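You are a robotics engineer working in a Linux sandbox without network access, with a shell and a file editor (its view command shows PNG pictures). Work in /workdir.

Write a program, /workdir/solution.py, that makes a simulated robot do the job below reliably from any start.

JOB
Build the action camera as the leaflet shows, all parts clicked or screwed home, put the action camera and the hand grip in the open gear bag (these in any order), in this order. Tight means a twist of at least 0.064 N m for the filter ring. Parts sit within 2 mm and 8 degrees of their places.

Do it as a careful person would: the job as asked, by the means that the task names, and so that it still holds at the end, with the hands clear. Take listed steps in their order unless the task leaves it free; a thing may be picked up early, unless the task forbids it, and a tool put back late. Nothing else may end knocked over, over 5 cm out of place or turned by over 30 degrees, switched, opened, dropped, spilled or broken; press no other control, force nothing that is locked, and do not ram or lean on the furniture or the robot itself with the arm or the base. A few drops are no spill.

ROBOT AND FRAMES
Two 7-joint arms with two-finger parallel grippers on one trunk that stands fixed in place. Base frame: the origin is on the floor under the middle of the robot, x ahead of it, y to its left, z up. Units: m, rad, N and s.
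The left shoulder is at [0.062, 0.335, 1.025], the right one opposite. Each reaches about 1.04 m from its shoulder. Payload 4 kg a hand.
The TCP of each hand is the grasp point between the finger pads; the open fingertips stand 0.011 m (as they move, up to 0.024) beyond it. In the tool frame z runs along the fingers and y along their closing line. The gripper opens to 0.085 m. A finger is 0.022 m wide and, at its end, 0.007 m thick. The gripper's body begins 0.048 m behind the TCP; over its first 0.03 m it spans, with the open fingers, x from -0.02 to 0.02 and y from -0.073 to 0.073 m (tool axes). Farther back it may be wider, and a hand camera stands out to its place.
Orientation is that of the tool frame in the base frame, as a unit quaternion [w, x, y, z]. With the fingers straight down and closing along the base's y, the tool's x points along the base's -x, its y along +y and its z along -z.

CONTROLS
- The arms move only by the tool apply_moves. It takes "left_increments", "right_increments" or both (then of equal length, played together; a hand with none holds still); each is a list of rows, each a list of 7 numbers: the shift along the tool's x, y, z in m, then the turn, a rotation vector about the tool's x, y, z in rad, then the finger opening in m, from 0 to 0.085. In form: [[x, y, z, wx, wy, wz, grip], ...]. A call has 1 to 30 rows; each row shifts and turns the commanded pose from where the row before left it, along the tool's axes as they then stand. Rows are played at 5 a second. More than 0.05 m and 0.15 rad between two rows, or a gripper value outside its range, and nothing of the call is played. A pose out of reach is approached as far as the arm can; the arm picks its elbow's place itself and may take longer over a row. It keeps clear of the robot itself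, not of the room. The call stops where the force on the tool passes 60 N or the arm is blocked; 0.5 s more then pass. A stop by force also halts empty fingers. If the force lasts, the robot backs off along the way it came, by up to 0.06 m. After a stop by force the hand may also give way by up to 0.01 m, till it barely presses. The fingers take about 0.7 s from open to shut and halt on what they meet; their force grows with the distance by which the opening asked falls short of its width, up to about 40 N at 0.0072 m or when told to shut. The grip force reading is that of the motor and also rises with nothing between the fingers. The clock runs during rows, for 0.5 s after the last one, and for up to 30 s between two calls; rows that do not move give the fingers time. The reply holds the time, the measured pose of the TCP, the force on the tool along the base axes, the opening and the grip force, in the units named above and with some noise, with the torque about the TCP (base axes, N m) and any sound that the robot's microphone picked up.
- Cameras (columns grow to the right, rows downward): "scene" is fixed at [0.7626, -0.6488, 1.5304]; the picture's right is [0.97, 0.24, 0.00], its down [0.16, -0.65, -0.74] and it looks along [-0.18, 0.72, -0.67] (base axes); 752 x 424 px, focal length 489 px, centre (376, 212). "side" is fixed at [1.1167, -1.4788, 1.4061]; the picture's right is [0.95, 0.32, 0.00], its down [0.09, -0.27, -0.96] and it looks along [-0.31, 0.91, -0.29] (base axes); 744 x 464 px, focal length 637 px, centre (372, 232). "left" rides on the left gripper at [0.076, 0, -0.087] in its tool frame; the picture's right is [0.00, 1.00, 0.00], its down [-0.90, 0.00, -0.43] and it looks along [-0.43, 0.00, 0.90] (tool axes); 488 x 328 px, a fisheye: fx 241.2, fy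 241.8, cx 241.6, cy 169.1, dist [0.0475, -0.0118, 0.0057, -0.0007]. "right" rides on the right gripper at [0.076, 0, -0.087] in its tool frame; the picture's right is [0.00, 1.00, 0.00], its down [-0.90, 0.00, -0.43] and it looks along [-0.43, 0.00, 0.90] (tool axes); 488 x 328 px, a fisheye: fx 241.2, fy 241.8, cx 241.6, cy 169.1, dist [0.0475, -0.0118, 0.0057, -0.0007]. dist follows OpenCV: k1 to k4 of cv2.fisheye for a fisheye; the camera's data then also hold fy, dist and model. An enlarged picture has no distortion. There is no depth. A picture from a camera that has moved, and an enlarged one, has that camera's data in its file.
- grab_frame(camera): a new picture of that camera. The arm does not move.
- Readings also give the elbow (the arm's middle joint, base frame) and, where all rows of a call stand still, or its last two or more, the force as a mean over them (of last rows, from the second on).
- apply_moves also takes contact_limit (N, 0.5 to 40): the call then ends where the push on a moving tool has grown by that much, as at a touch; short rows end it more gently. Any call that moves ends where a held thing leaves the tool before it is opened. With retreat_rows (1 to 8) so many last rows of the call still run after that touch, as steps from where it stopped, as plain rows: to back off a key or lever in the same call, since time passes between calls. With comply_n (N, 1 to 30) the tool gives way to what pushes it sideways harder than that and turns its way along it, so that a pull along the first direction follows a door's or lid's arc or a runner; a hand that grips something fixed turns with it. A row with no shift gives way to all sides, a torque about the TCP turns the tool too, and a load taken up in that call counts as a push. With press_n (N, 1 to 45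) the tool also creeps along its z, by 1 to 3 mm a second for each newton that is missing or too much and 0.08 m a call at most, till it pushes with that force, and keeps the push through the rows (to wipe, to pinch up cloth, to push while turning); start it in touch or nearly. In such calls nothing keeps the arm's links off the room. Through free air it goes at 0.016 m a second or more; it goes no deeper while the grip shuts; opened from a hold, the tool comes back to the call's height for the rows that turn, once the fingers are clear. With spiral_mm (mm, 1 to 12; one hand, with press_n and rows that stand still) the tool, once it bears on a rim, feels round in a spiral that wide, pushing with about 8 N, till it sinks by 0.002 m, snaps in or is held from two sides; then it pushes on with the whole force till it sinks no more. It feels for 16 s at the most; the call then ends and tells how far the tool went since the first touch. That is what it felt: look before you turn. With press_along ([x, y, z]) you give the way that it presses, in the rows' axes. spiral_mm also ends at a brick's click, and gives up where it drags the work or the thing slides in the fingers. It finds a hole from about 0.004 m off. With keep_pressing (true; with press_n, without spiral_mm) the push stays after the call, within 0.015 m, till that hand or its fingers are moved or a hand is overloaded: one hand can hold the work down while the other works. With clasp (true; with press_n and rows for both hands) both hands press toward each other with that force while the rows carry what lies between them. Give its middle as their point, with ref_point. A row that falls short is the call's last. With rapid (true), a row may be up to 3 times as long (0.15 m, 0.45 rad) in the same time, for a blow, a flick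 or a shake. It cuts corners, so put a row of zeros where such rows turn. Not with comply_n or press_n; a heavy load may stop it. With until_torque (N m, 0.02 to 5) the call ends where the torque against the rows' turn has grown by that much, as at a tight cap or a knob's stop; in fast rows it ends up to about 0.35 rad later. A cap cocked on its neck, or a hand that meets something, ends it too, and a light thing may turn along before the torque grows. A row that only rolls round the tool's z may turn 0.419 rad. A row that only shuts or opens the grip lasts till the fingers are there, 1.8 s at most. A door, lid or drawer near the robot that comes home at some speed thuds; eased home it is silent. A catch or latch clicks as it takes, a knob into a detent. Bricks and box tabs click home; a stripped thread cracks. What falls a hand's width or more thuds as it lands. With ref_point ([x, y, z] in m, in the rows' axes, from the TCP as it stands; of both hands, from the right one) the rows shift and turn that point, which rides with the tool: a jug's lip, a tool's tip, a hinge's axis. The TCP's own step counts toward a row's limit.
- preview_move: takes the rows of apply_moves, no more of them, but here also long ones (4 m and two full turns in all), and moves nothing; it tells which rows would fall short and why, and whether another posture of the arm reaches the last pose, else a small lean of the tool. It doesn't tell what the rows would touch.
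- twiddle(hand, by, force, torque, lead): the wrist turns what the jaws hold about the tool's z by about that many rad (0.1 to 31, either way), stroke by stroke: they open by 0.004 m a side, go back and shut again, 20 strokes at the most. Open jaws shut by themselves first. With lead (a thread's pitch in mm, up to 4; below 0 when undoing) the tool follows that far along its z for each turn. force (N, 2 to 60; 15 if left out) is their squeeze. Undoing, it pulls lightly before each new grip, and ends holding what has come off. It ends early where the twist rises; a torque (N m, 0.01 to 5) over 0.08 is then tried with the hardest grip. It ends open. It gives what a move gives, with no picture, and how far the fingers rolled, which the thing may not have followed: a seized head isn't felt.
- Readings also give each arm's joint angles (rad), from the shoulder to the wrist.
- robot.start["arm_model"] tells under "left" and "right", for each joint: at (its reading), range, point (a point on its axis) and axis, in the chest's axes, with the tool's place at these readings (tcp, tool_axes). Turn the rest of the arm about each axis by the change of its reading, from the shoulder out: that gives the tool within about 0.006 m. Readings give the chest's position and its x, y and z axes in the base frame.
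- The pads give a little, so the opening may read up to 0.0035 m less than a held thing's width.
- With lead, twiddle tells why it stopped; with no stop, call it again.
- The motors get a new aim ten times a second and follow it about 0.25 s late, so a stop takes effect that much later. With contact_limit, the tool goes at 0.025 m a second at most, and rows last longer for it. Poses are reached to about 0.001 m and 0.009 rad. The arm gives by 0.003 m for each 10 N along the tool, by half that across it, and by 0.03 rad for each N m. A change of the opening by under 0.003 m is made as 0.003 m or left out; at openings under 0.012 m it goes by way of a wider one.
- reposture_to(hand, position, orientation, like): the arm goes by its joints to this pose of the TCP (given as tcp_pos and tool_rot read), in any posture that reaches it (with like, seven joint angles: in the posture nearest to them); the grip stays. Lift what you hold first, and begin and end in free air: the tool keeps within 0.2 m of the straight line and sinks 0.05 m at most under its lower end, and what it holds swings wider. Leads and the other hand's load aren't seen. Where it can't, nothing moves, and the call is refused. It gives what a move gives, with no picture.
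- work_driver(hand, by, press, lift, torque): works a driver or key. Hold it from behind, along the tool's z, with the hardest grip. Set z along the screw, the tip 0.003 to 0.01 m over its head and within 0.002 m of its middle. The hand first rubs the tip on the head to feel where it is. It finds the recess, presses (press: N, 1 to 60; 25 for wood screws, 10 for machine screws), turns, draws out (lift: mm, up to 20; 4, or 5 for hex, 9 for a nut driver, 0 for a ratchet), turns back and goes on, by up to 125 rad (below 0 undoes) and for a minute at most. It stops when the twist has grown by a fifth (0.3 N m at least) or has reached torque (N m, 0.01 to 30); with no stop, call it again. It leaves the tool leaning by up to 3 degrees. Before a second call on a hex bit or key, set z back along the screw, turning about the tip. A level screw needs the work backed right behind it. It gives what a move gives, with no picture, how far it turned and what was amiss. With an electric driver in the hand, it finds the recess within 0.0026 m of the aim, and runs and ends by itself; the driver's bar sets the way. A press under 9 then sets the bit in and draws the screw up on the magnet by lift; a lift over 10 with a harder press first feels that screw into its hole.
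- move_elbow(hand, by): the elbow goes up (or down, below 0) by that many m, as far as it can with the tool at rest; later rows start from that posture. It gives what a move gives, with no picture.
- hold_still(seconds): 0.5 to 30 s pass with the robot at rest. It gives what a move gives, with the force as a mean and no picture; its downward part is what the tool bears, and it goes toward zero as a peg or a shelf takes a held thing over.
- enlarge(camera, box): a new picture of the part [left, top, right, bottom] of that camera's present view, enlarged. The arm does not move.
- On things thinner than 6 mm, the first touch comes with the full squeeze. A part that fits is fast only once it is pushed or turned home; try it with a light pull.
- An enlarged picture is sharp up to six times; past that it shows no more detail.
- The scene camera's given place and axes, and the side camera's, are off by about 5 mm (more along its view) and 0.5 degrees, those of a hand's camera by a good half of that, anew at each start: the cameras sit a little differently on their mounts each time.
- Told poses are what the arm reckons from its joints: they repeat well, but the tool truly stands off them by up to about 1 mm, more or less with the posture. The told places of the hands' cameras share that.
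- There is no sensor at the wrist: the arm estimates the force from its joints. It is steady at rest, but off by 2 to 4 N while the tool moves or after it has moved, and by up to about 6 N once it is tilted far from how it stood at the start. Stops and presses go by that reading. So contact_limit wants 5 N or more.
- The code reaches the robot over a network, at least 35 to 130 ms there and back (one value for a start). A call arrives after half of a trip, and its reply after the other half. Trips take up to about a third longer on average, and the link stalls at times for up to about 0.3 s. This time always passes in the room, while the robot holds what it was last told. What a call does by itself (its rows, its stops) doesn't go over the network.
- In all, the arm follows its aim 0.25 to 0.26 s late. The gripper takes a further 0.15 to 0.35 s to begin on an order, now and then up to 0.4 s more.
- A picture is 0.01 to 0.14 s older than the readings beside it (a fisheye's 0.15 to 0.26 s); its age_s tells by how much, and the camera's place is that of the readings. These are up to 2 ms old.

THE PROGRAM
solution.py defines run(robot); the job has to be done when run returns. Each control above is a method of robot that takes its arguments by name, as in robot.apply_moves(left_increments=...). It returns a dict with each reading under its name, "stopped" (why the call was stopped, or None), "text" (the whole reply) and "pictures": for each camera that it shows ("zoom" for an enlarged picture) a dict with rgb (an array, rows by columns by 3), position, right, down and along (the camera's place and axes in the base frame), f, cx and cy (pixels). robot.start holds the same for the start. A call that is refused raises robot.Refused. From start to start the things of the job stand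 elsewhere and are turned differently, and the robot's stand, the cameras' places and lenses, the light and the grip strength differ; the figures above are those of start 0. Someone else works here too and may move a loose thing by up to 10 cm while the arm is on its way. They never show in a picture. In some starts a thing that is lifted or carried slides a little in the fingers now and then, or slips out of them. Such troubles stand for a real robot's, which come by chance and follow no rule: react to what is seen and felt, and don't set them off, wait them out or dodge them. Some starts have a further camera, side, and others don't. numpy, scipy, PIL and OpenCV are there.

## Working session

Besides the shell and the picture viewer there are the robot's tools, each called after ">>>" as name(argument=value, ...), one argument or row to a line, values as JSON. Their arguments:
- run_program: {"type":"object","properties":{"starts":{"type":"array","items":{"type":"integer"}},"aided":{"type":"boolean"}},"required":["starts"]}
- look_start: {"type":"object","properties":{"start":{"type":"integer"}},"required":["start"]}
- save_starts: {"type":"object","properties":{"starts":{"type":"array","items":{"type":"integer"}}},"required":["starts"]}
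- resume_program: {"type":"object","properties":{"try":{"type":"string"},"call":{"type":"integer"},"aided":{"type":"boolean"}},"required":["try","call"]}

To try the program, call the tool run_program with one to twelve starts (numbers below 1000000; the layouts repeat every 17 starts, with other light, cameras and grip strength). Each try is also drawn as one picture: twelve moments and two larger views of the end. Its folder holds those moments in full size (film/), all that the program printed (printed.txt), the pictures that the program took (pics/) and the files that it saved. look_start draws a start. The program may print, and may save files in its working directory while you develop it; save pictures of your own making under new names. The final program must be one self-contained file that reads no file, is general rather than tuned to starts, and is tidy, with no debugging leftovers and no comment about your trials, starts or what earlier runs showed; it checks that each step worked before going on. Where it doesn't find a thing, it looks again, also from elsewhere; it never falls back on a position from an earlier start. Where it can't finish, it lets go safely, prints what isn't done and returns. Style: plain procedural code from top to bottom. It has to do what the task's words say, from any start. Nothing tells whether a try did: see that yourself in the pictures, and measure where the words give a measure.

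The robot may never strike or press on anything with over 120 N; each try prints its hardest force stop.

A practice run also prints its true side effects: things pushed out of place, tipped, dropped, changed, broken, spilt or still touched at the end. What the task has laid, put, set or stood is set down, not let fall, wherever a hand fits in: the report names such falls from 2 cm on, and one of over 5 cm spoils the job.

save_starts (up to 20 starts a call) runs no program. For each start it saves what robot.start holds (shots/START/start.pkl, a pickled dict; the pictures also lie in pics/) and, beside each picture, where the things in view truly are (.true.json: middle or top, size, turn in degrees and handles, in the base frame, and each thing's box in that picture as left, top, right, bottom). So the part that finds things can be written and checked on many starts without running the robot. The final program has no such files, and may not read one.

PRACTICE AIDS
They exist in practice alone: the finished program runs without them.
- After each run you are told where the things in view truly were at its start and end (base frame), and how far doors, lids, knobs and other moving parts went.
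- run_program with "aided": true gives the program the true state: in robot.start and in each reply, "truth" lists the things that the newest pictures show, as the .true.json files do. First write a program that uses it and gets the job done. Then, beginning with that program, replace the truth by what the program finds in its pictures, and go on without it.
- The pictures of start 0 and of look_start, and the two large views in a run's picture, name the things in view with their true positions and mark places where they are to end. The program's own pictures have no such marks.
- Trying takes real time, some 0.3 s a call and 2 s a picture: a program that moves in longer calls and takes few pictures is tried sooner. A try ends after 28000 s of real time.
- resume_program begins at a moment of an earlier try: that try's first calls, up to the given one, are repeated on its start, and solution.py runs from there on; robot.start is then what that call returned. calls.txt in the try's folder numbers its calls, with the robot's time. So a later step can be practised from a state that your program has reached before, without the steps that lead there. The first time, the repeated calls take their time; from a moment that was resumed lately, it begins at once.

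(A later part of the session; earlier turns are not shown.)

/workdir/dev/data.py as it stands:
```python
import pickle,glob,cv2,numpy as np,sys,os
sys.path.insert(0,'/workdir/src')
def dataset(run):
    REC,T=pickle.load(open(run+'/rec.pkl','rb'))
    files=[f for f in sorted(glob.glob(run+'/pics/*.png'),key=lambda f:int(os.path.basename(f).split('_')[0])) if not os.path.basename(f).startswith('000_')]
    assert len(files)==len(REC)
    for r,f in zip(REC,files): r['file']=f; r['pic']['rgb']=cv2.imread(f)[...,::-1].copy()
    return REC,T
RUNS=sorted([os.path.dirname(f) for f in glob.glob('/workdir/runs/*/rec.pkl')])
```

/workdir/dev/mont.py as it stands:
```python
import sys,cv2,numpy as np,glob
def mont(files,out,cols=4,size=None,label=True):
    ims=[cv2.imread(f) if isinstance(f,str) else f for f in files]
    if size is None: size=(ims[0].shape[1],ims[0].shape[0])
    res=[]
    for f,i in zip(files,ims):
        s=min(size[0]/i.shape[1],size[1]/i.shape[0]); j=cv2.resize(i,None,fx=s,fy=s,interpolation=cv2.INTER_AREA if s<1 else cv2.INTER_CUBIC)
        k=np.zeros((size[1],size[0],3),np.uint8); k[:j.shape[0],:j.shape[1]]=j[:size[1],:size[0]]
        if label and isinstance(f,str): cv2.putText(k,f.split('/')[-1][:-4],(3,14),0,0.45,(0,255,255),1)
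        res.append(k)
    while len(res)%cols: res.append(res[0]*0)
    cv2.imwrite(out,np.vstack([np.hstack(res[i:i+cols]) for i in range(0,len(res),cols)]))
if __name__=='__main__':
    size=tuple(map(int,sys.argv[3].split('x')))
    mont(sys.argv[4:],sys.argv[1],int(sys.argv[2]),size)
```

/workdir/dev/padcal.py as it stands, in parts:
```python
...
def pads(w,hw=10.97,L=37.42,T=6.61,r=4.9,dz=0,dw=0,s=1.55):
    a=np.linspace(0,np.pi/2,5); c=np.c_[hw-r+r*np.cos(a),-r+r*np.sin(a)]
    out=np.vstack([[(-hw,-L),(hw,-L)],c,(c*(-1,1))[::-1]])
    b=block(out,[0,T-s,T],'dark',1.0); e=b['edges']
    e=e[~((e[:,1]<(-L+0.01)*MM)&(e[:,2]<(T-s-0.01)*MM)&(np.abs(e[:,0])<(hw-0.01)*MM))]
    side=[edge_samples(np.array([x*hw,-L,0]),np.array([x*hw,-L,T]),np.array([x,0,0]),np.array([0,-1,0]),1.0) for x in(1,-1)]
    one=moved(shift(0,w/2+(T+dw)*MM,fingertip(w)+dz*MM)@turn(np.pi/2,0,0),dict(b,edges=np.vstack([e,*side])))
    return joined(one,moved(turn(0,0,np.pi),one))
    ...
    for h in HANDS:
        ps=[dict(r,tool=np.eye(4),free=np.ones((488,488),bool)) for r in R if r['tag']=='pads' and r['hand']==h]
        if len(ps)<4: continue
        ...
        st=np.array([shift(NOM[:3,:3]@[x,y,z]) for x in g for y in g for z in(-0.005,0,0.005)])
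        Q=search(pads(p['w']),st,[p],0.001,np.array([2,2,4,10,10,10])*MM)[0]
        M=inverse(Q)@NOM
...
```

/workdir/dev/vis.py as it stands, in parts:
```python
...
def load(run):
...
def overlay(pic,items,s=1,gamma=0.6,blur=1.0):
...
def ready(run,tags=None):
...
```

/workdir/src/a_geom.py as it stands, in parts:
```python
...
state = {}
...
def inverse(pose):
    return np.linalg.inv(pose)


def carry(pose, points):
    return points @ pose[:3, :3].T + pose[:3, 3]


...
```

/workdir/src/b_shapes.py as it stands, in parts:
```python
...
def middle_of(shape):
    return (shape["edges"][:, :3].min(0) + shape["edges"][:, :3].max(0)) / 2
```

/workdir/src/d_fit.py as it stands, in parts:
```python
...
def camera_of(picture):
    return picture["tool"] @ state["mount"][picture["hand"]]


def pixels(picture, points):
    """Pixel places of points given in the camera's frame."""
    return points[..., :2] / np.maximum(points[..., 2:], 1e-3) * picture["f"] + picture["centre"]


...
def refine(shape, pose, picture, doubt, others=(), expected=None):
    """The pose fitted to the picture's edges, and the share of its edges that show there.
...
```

```bash
cd /workdir; sed -i 's/- 0.033$/- 0.0326/' src/a_geom.py; grep -n "0.0326" src/a_geom.py; sed -i 's/^    a=np.linspace(0,np.pi\/2,5); c=np.c_\[hw/    return pads_shape(w)\n    a=np.linspace(0,np.pi\/2,5); c=np.c_[hw/; s/np.array(\[2,2,4,10,10,10\])\*MM)\[0\]/np.array([2,2,4,10,10,10])*MM)[0]/' dev/padcal.py
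python3 - <<'E'
s=open('/workdir/dev/padcal.py').read()
s=s.replace("free=np.ones((488,488),bool))","free=np.ones((488,488),bool),colours=np.full((10,488,488),0.4,'float32'))")
open('/workdir/dev/padcal.py','w').write(s)
E
cp dev/padmounts.pkl /tmp/oldpm.pkl; python3 dev/padcal.py > /tmp/pc.txt; python3 -c "
import pickle,numpy as np
a=pickle.load(open('/tmp/oldpm.pkl','rb')); b=pickle.load(open('/workdir/dev/padmounts.pkl','rb'))
d=np.array([b[k][:3,3]-a[k][:3,3] for k in a])*1000; print(d.mean(0),d.std(0),abs(d-d.mean(0)).max(0))"
cat > dev/s4.py <<'E'
exec(open('/workdir/dev/vis.py').read())
O=pickle.load(open('/tmp/s3_0.pkl','rb'))+pickle.load(open('/tmp/s3_9.pkl','rb'))
ims=[]
for rn,tag,name in[('17','near','front cover'),('32','far ','front cover'),('29','far ','front cover'),('18','near','battery'),('28','far ','battery'),('27','near','memory card')]:
    o=[o for o in O if (o['run'],o['tag'],o['name'])==(rn,tag,name)][0]
    pics,T=ready([r for r in RUNS if r.endswith(rn)][0],('far','near')); p=[p for p in pics if p['file']==o['file']][0]
    A,q=refine(state['shapes'][name],o['A'],p,np.array([.002,.002,.0003,.004,.004,.1]))
    im=overlay(p,[(state['shapes'][name],A)],s=2); u=pixels(p,carry(inverse(camera_of(p))@A,middle_of(SHAPES[name]))).astype(int)*2; u=np.clip(u,320,976-320)
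    ims.append(im[u[1]-320:u[1]+320,u[0]-320:u[0]+320])
mont(ims,'/tmp/m.png',3)
E
python3 dev/s4.py
```

```text
66:    return np.sqrt(0.05715**2 - (opening / 2 - 0.0055) ** 2) - 0.0326
[-0.13340385  0.00034869  0.26586062] [0.07087467 0.00242848 0.06558194] [0.22788283 0.00603323 0.18510062]
```

View /tmp/m.png

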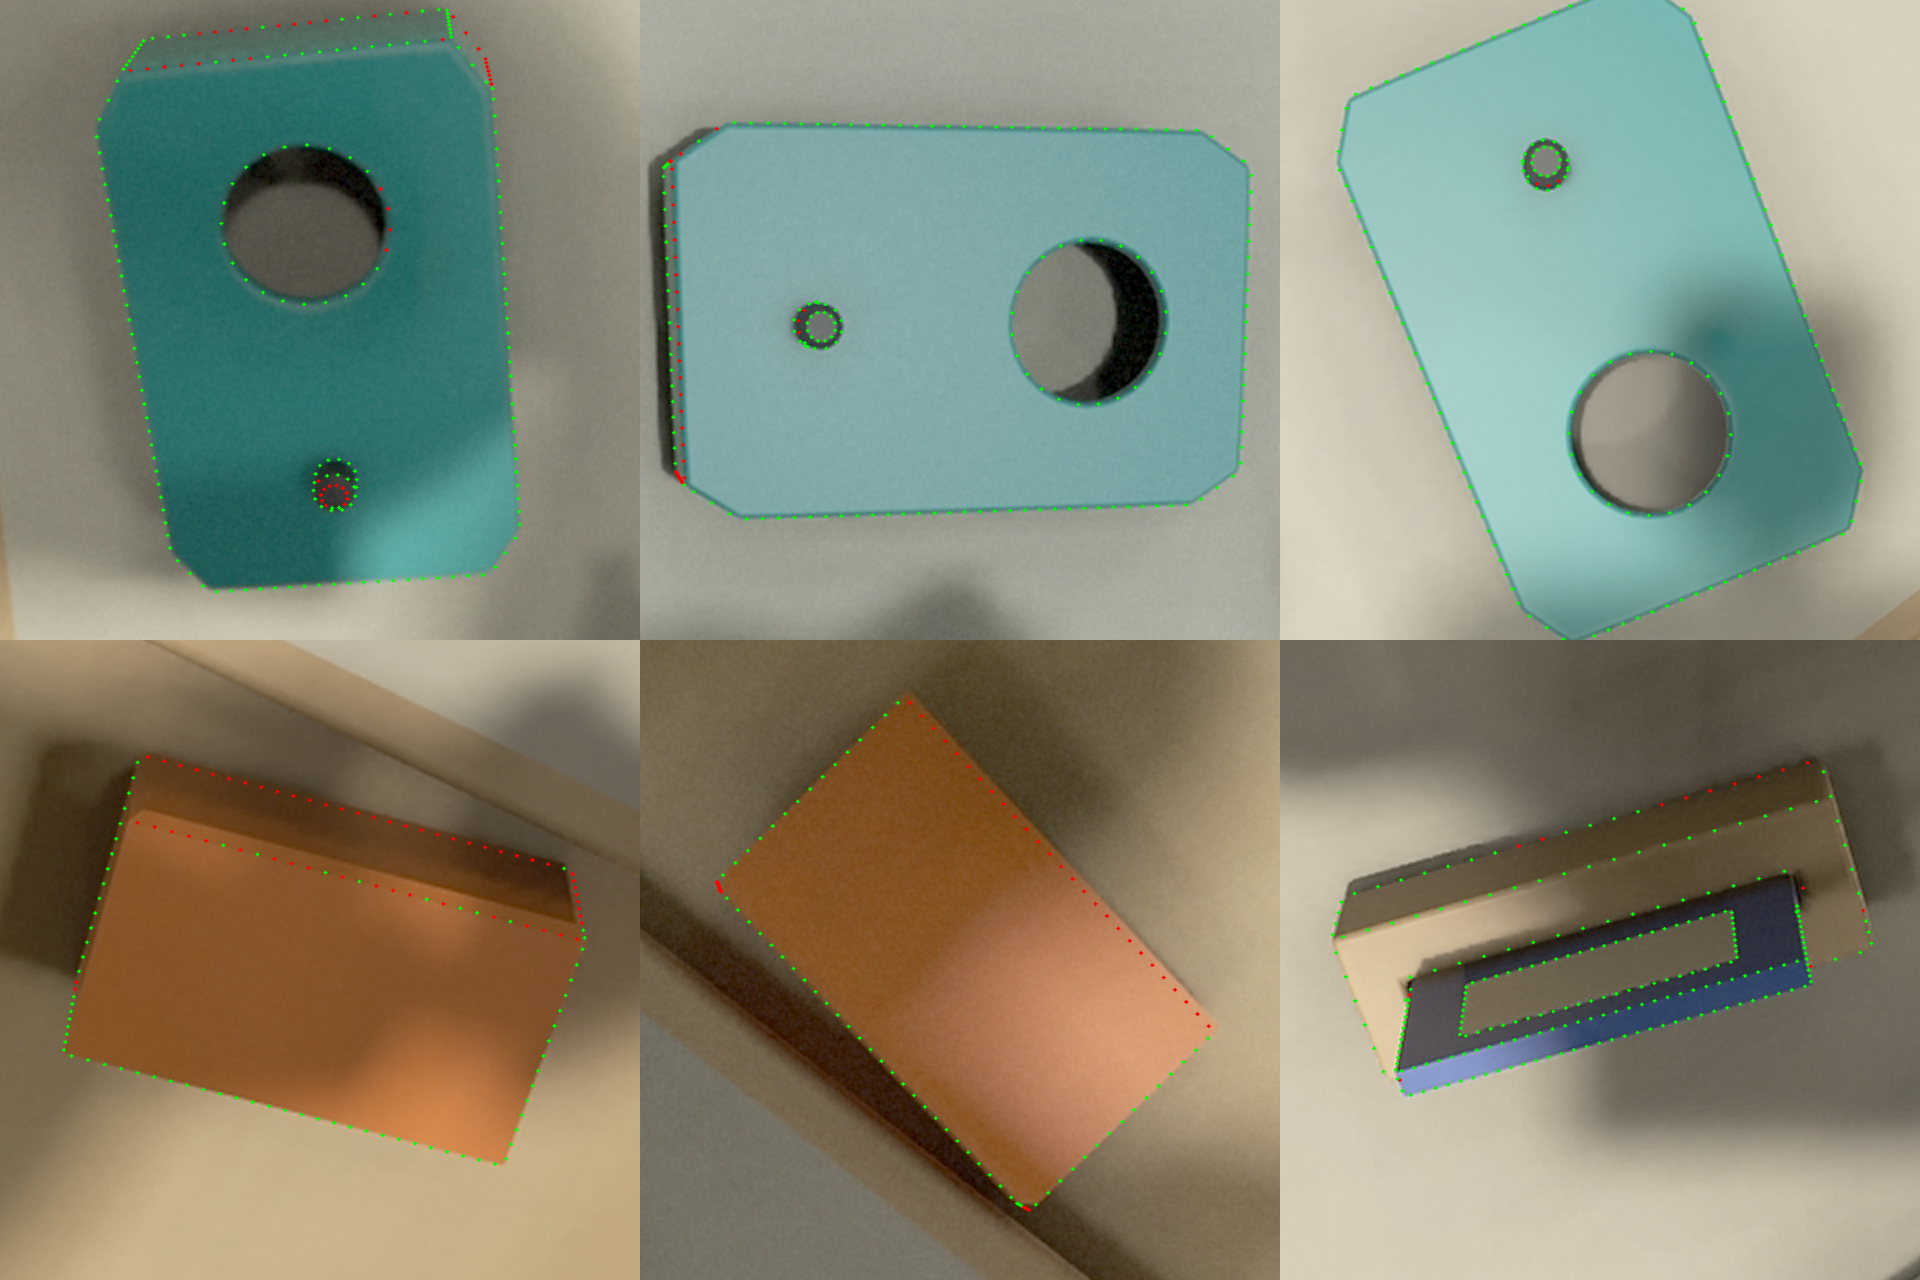

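```bash
cd /workdir; sed -n 1,40p dev/ba.py | cut -c1-220
```

```text
exec(open('/workdir/dev/vis.py').read())
import time
def raw_terms(shape,pose,picture,blur):
    camera=camera_of(picture); view=inverse(camera)@pose
    sh=dict(shape,edges=np.c_[shape['edges'],np.arange(len(shape['edges']))])
    edges=visible_edges(sh,inverse(view)[:3,3])
    edges=edges[~hidden(carry(pose,edges[:,:3]),camera[:3,3],picture['blinds'],0.5*MM)]
    edges=edges[inside(picture,pixels(picture,carry(view,edges[:,:3])),4)]
    points=carry(view,edges[:,:3]); places=pixels(picture,points)
    along=pixels(picture,carry(view,edges[:,:3]+MM*edges[:,3:6]))-places
    normals=unit(along)[:,::-1]*(1,-1)
    offsets,trust=edge_offsets(picture,places,normals,blur)
    scale=picture['f']/points[:,2:]
    push=np.c_[normals,-(normals*points[:,:2]).sum(1)/points[:,2]]*scale@view[:3,:3]
    return edges[:,-1].astype(int),np.c_[push,np.cross(edges[:,:3],push)],offsets,trust*np.linalg.norm(along,axis=1)/(scale[:,0]*MM)/4,trust
def dshape(make,th):
    s=make(**th); D=[]
    for k in th:
        for e in (1e-4,-1e-4):
            s2=make(**{**th,k:th[k]+e})
            if len(s2['edges'])==len(s['edges']): break
        D.append((s2['edges'][:,:3]-s['edges'][:,:3])/e)
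    return s,np.array(D)
def light(p):
    q={k:p[k] for k in('tool','hand','f','centre','rgb','blinds','file','w','tag')}; return q
def img(p):
    return dict(p,image=cv2.GaussianBlur(p['rgb'].astype(np.float32),(0,0),0.7))
def starts_round(P,r,step):
    g=np.arange(-r,r+1e-6,step); return np.array([shift(x,y,0)@P for x in g for y in g])
def fit1(shape,pose,pics,blurs=(2,1.5,1.5,1,1,1)):
    for b in blurs:
        H=np.diag([1/0.01**2]*3+[1/0.1**2]*3); g=np.zeros(6); T=[]
        for p in pics:
            h,gg,t=edge_terms(shape,pose,p,b); H+=h; g+=gg; T.append(t.mean())
        pose=pose@motion(np.linalg.solve(H,g))
    return pose,np.array(T)
def adjust(make,th,groups,blurs,mount_free=False,pose_sig=None,fixed=(),jit=0.00015):
    """groups: dict(pics,pose,mount,[pose0]); per-picture tool jitter"""
    names=list(th); n=len(names); th0=dict(th)
    for b in blurs:
```

```bash
cd /workdir; ls -la . src dev runs; wc -l src/*.py dev/*.py; cat src/a_geom.py src/b_shapes.py
```

```text
.:
total 40
drwxr-xr-x  8 agent agent 4096 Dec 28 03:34 .
drwxr-xr-x 22 root  root  4096 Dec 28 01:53 ..
drwxr-xr-x  2 agent agent 4096 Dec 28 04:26 dev
drwxr-xr-x  2 agent agent 4096 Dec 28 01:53 pics
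drwxr-xr-x 30 agent agent 4096 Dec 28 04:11 runs
drwxr-xr-x 19 agent agent 4096 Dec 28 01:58 shots
-rw-r--r--  1 agent agent 6516 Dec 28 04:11 solution.py
drwxr-xr-x  2 agent agent 4096 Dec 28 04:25 src
drwxr-xr-x  3 agent agent 4096 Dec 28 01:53 start0

dev:
total 188
drwxr-xr-x 2 agent agent  4096 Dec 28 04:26 .
drwxr-xr-x 8 agent agent  4096 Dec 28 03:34 ..
-rw-r--r-- 1 agent agent  4080 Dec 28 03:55 ba.py
-rw-r--r-- 1 agent agent  2246 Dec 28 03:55 ba1.py
-rw-r--r-- 1 agent agent  3464 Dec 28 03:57 ba2.py
-rw-r--r-- 1 agent agent  1104 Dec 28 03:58 ba3.py
-rw-r--r-- 1 agent agent  3719 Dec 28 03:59 ba4.py
-rw-r--r-- 1 agent agent  1695 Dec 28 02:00 base0.py
-rw-r--r-- 1 agent agent  3929 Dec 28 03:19 base1.py
-rw-r--r-- 1 agent agent  1799 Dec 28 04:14 col1.py
-rw-r--r-- 1 agent agent   693 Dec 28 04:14 col2.py
-rw-r--r-- 1 agent agent  5930 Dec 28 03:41 collect.py
-rw-r--r-- 1 agent agent   521 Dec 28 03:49 data.py
-rw-r--r-- 1 agent agent  2138 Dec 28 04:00 lay.py
-rw-r--r-- 1 agent agent  1269 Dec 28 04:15 m1.py
-rw-r--r-- 1 agent agent  1222 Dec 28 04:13 m2.py
-rw-r--r-- 1 agent agent   884 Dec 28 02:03 mont.py
-rw-r--r-- 1 agent agent  3355 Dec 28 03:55 mounts.pkl
-rw-r--r-- 1 agent agent 18662 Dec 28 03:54 own.pkl
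-rw-r--r-- 1 agent agent  1782 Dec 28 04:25 padcal.py
-rw-r--r-- 1 agent agent  6222 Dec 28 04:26 padmounts.pkl
-rw-r--r-- 1 agent agent   117 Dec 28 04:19 par.sh
-rw-r--r-- 1 agent agent   859 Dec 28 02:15 rect.py
-rw-r--r-- 1 agent agent  1298 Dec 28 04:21 s1.py
-rw-r--r-- 1 agent agent   566 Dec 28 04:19 s2.py
-rw-r--r-- 1 agent agent  1764 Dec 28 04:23 s3.py
-rw-r--r-- 1 agent agent   860 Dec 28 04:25 s3r.py
-rw-r--r-- 1 agent agent   830 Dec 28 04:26 s4.py
-rw-r--r-- 1 agent agent  1011 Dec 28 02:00 t1.py
-rw-r--r-- 1 agent agent  1936 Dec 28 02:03 t2.py
-rw-r--r-- 1 agent agent  2120 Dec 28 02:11 t3.py
-rw-r--r-- 1 agent agent  2359 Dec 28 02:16 t4.py
-rw-r--r-- 1 agent agent  1845 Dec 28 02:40 t5.py
-rw-r--r-- 1 agent agent  1431 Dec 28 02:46 t6.py
-rw-r--r-- 1 agent agent  2618 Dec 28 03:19 t7.py
-rw-r--r-- 1 agent agent  2062 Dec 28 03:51 v1.py
-rw-r--r-- 1 agent agent   523 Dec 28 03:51 v2.py
-rw-r--r-- 1 agent agent  2126 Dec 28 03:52 v3.py
-rw-r--r-- 1 agent agent   695 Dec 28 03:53 v4.py
-rw-r--r-- 1 agent agent  4338 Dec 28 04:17 vis.py

runs:
total 120
drwxr-xr-x 30 agent agent 4096 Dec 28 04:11 .
drwxr-xr-x  8 agent agent 4096 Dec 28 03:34 ..
drwxr-xr-x  4 agent agent 4096 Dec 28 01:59 002_start0
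drwxr-xr-x  4 agent agent 4096 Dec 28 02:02 003_start2
drwxr-xr-x  4 agent agent 4096 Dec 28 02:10 004_start4
drwxr-xr-x  4 agent agent 4096 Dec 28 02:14 005_start4
drwxr-xr-x  4 agent agent 4096 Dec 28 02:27 006_start4
drwxr-xr-x  4 agent agent 4096 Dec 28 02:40 007_start4
drwxr-xr-x  4 agent agent 4096 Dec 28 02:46 008_start4
drwxr-xr-x  4 agent agent 4096 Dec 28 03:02 009_start4
drwxr-xr-x  4 agent agent 4096 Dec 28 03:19 010_start4
drwxr-xr-x  4 agent agent 4096 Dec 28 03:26 011_start4
drwxr-xr-x  4 agent agent 4096 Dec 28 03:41 012_start17
drwxr-xr-x  4 agent agent 4096 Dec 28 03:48 013_start18
drwxr-xr-x  4 agent agent 4096 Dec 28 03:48 013_start19
drwxr-xr-x  4 agent agent 4096 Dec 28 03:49 013_start20
drwxr-xr-x  4 agent agent 4096 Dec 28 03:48 013_start21
drwxr-xr-x  4 agent agent 4096 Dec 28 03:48 013_start22
drwxr-xr-x  4 agent agent 4096 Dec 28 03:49 013_start23
drwxr-xr-x  4 agent agent 4096 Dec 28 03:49 013_start24
drwxr-xr-x  4 agent agent 4096 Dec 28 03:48 013_start25
drwxr-xr-x  4 agent agent 4096 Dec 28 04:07 014_start26
drwxr-xr-x  4 agent agent 4096 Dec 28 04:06 014_start27
drwxr-xr-x  4 agent agent 4096 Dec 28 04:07 014_start28
drwxr-xr-x  4 agent agent 4096 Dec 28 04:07 014_start29
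drwxr-xr-x  4 agent agent 4096 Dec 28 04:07 014_start30
drwxr-xr-x  4 agent agent 4096 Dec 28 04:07 014_start31
drwxr-xr-x  4 agent agent 4096 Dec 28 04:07 014_start32
drwxr-xr-x  4 agent agent 4096 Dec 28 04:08 014_start33
drwxr-xr-x  4 agent agent 4096 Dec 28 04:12 015_start0

src:
total 52
drwxr-xr-x 2 agent agent 4096 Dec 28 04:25 .
drwxr-xr-x 8 agent agent 4096 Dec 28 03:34 ..
-rw-r--r-- 1 agent agent 2835 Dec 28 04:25 a_geom.py
-rw-r--r-- 1 agent agent 7137 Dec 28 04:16 b_shapes.py
-rw-r--r-- 1 agent agent 5293 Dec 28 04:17 c_parts.py
-rw-r--r-- 1 agent agent 4729 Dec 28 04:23 d_fit.py
-rw-r--r-- 1 agent agent 6580 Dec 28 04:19 e_search.py
-rw-r--r-- 1 agent agent 4967 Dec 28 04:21 f_find.py
   89 src/a_geom.py
  135 src/b_shapes.py
   81 src/c_parts.py
   90 src/d_fit.py
  124 src/e_search.py
   98 src/f_find.py
   61 dev/ba.py
   30 dev/ba1.py
   48 dev/ba2.py
   23 dev/ba3.py
   48 dev/ba4.py
   33 dev/base0.py
   79 dev/base1.py
   22 dev/col1.py
   12 dev/col2.py
  102 dev/collect.py
    9 dev/data.py
   27 dev/lay.py
   20 dev/m1.py
   17 dev/m2.py
   15 dev/mont.py
   29 dev/padcal.py
   15 dev/rect.py
   17 dev/s1.py
    9 dev/s2.py
   21 dev/s3.py
    8 dev/s3r.py
   10 dev/s4.py
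   20 dev/t1.py
   40 dev/t2.py
   34 dev/t3.py
   46 dev/t4.py
   38 dev/t5.py
   30 dev/t6.py
   52 dev/t7.py
   40 dev/v1.py
    7 dev/v2.py
   37 dev/v3.py
   11 dev/v4.py
   68 dev/vis.py
 1695 total
import cv2
import numpy as np
from scipy.spatial import cKDTree
from scipy.spatial.transform import Rotation

MM = 0.001
UP = np.array([0.0, 0.0, 1.0])
HANDS = ("left", "right")
SHOULDER = {"left": np.array([0.062, 0.335, 1.025]), "right": np.array([0.062, -0.335, 1.025])}
UPPER_ARM, FOREARM, WRIST = 0.4208, 0.3143, 0.3095
OPEN = 0.085

state = {}


def shift(*xyz):
    pose = np.eye(4)
    pose[:3, 3] = np.ravel(xyz)
    return pose


def turn(*rotvec):
    pose = np.eye(4)
    pose[:3, :3] = cv2.Rodrigues(np.ravel(rotvec).astype(float))[0]
    return pose


def inverse(pose):
    return np.linalg.inv(pose)


def carry(pose, points):
    return points @ pose[:3, :3].T + pose[:3, 3]


def rotvec_of(pose):
    return Rotation.from_matrix(pose[:3, :3]).as_rotvec()


def unit(v):
    return v / np.maximum(np.linalg.norm(v, axis=-1, keepdims=True), 1e-12)


def wrap(angle):
    return (angle + np.pi) % (2 * np.pi) - np.pi


def swing(a, b):
    """Rotation vector of the shortest turn from direction a to direction b."""
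    axis = np.cross(a, b)
    return unit(axis) * np.arctan2(np.linalg.norm(axis), a @ b)


def fingers_down(yaw):
    return turn(0, 0, yaw) @ np.diag([-1.0, 1.0, -1.0, 1.0])


def lean_and_yaw(tool):
    lean = swing(-UP, tool[:3, 2])
    upright = turn(-lean) @ tool
    return lean, np.arctan2(-upright[0, 1], upright[1, 1])


def fingertip(opening):
    """How far the fingertips stand beyond the TCP."""
    return np.sqrt(0.05715**2 - (opening / 2 - 0.0055) ** 2) - 0.0326


def posture(hand, tool):
    """Stretch, bearing, wrist bend and wrist roll of the arm with its elbow up."""
    span = tool[:3, 3] - WRIST * tool[:3, 2] - SHOULDER[hand]
    stretch, bearing = np.linalg.norm(span), np.arctan2(span[1], span[0])
    inner = np.arccos(np.clip((stretch**2 + FOREARM**2 - UPPER_ARM**2) / (2 * stretch * FOREARM), -1, 1))
    slope = np.arcsin(span[2] / stretch) - inner
    forearm = np.array([np.cos(slope) * np.cos(bearing), np.cos(slope) * np.sin(bearing), np.sin(slope)])
    x, y, z = forearm @ tool[:3, :3]
    return stretch, bearing, np.arccos(z), np.arctan2(y, x)


def between(hand, start, goal, step=0.04, twist=0.13):
    """Tool poses along a straight line; the wrist rolls the way that avoids its stop."""
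    (lean0, yaw0), (lean1, yaw1) = lean_and_yaw(start), lean_and_yaw(goal)
    (_, bearing0, _, roll0), (_, bearing1, _, roll1) = posture(hand, start), posture(hand, goal)
    guess = roll1 - roll0 + bearing1 - bearing0
    yaw = guess + wrap(yaw1 - yaw0 - guess)
    way = goal[:3, 3] - start[:3, 3]
    count = int(max(np.linalg.norm(way) / step, np.hypot(yaw, np.linalg.norm(lean1 - lean0)) / twist)) + 1
    return [shift(start[:3, 3] + t * way) @ turn(lean0 + t * (lean1 - lean0)) @ fingers_down(yaw0 + t * yaw)
            for t in np.linspace(0, 1, count + 1)[1:]]


# ---------------------------------------------------------------- shapes
# A shape holds convex solids (rows of planes), edge samples (point, tangent, the normals of the two
# faces that meet there, 1 if seen only as an outline) and paint samples (point, normal, colour).

# Ranges of log(red / green), log(blue / green) and brightness, where the board's mat is neutral.
COLOURS = {"dark": ((-0.15, 0.04), (0.0, 0.25), (0, 0.48)), "grey": ((-0.12, 0.0), (0.06, 0.2), (0.2, 1.1)),
           "white": ((-0.1, 0.02), (0.03, 0.2), (0.5, 9)), "blue": ((-0.8, 0.0), (0.24, 1.3), (0, 1.2)),
           "orange": ((0.3, 0.9), (-1.5, -0.1), (0.2, 9)), "teal": ((-2.5, -0.3), (-0.1, 0.3), (0.1, 9)),
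           "red": ((0.45, 2.5), (-0.25, 0.25), (0.15, 9)), "yellow": ((0.15, 0.5), (-3, -0.8), (0.1, 9)),
           "pale": ((-0.05, 0.03), (-0.04, 0.05), (0.3, 9)), "wood": ((0.05, 0.22), (-0.5, -0.09), (0.3, 9))}


def oblong(length, width, cut=(0, 0), x=0.0, y=0.0):
    a, b = length / 2, width / 2
    half = [(a, -b), (a, b)] if not cut[0] else [(a - cut[0], -b), (a, cut[1] - b), (a, b - cut[1]), (a - cut[0], b)]
    return np.vstack([half, -np.array(half)]) + (x, y)


def circle(diameter, x=0.0, y=0.0, count=24):
    angle = np.arange(count) * 2 * np.pi / count
    return np.c_[np.cos(angle), np.sin(angle)] * diameter / 2 / np.cos(np.pi / count) + (x, y)


def edge_samples(a, b, normal_a, normal_b, spacing, outline_only=False):
    count = max(1, int(np.linalg.norm(b - a) / spacing))
    points = a + np.outer((np.arange(count) + 0.5) / count, b - a)
    return np.hstack([points * MM, np.tile([*unit(b - a), *normal_a, *normal_b, outline_only], (count, 1))])


def paint_samples(corners, normal, colour, spacing):
    middle, sides = corners.mean(0), np.roll(corners, -1, 0) - corners
    count = int(np.linalg.norm(corners - middle, axis=1).max() / spacing)
    a, b = np.mgrid[-count:count + 1, -count:count + 1].reshape(2, -1, 1) * spacing
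    points = middle + a * unit(sides[0]) + b * np.cross(normal, unit(sides[0]))
    inward = unit(np.cross(normal, sides))
    depth = (points @ inward.T - (corners * inward).sum(1)).min(1)
    points = points[depth >= min(depth.max() - 1e-6, spacing / 3)]
    return np.hstack([points * MM, np.tile([*normal, list(COLOURS).index(colour)], (len(points), 1))])


def block(outline, levels, colour="dark", spacing=2.0):
    """A convex upright solid. A level is a height, or a height and how far the outline is set in there."""
    outward = unit(np.roll(outline, -1, 0) - outline)[:, ::-1] * (1, -1)
    mitre = outward + np.roll(outward, 1, 0)
    mitre /= (mitre * outward).sum(1, keepdims=True)
    levels = [level if isinstance(level, tuple) else (level, 0) for level in levels]
    loops = [np.c_[outline - inset * mitre, np.full(len(outline), z)] for z, inset in levels]
    bands = [unit(np.cross(np.roll(a, -1, 0) - a, b - a)) for a, b in zip(loops, loops[1:])]
    faces = [np.tile(-UP, (len(outline), 1)), *bands, np.tile(UP, (len(outline), 1))]
    edges = []
    paint = [paint_samples(loops[0][::-1], -UP, colour, 2 * spacing), paint_samples(loops[-1], UP, colour, 2 * spacing)]
    for i in range(len(outline)):
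        j = (i + 1) % len(outline)
        for k, loop in enumerate(loops):
            edges.append(edge_samples(loop[i], loop[j], faces[k][i], faces[k + 1][i], spacing))
        for low, high, band in zip(loops, loops[1:], bands):
            if high[0, 2] - low[0, 2] > 1.5 * spacing:
                edges.append(edge_samples(low[j], high[j], band[i], band[j], spacing, len(outline) > 8))
                paint.append(paint_samples(np.array([low[i], low[j], high[j], high[i]]), band[i], colour, 3 * spacing))
    planes = [np.c_[band, (band * loop).sum(1) * MM] for band, loop in zip(bands, loops)]
    planes = np.vstack([*planes, [*-UP, -levels[0][0] * MM], [*UP, levels[-1][0] * MM]])
    return {"solids": [planes], "edges": np.vstack(edges), "paint": np.vstack(paint)}


def mark(outline, z, colour=None, spacing=2.0):
    """An outline drawn on an upward face; of two corners, a line."""
    corners = np.c_[outline, np.full(len(outline), z)]
    ends = np.roll(corners, -1, 0) if len(corners) > 2 else corners[1:]
    edges = [edge_samples(a, b, UP, UP, spacing) for a, b in zip(corners, ends)]
    paint = paint_samples(corners, UP, colour, 2 * spacing) if colour else np.zeros((0, 7))
    return {"solids": [], "edges": np.vstack(edges), "paint": paint}


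def moved(pose, shape):
    spin, edges, paint = pose[:3, :3].T, shape["edges"].copy(), shape["paint"].copy()
    edges[:, :3], paint[:, :3] = carry(pose, edges[:, :3]), carry(pose, paint[:, :3])
    edges[:, 3:12] = (edges[:, 3:12].reshape(-1, 3) @ spin).reshape(-1, 9)
    paint[:, 3:6] = paint[:, 3:6] @ spin
    solids = [np.c_[s[:, :3] @ spin, s[:, 3] + s[:, :3] @ spin @ pose[:3, 3]] for s in shape["solids"]]
    return {"solids": solids, "edges": edges, "paint": paint}


def joined(*shapes, overlap=3.0):
    """One shape of several; later paint covers the earlier paint that lies within overlap of it."""
    paint = shapes[0]["paint"]
    for shape in shapes[1:]:
        apart = cKDTree(shape["paint"][:, :3]).query(paint[:, :3])[0]
        paint = np.vstack([paint[apart > overlap * MM], shape["paint"]])
    return {"solids": [solid for shape in shapes for solid in shape["solids"]],
            "edges": np.vstack([shape["edges"] for shape in shapes]), "paint": paint}


def crossing(points, ways, planes, margin=0.0):
    """At what shares of their ways the points enter and leave a solid that is grown by margin."""
    outside = points @ planes[:, :3].T - planes[:, 3] - margin
    rate = ways @ planes[:, :3].T
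    share = -outside / np.where(rate == 0, 1e-12, rate)
    return np.where(rate < 0, share, 0).max(1).clip(0), np.where(rate >= 0, share, 1).min(1)


def hidden(points, eye, solids, margin=0.0):
    """Which points have a solid between them and the eye."""
    result = np.zeros(len(points), bool)
    for planes in solids:
        result |= np.less(*crossing(points, eye - points, planes, margin))
    return result


def exposed(shape):
    """The shape without the samples that can't be seen from above."""
    eyes = np.c_[circle(0.3, count=8), np.full(8, 0.2)]
    covered = {key: np.all([hidden(shape[key][:, :3], eye, shape["solids"], -0.15 * MM) for eye in eyes], 0)
               for key in ("edges", "paint")}
    return dict(shape, **{key: shape[key][~covered[key]] for key in covered})


def visible_edges(shape, eye):
    edges = shape["edges"]
    ray = unit(eye - edges[:, :3])
    a, b = (ray * edges[:, 6:9]).sum(1), (ray * edges[:, 9:12]).sum(1)
    # Beside a face seen almost edge-on, only its outer border can be told.
    crease = np.minimum(a, b) > 0.06
    outline = (a * b < 0) & (np.maximum(a, b) > 0)
    edges = edges[outline | (crease & (edges[:, 12] == 0))]
    return edges[~hidden(edges[:, :3], eye, shape["solids"], -0.15 * MM)]


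def points_of(shape):
    return np.vstack([shape["edges"][:, :3], shape["paint"][:, :3]])


def middle_of(shape):
    return (shape["edges"][:, :3].min(0) + shape["edges"][:, :3].max(0)) / 2
```

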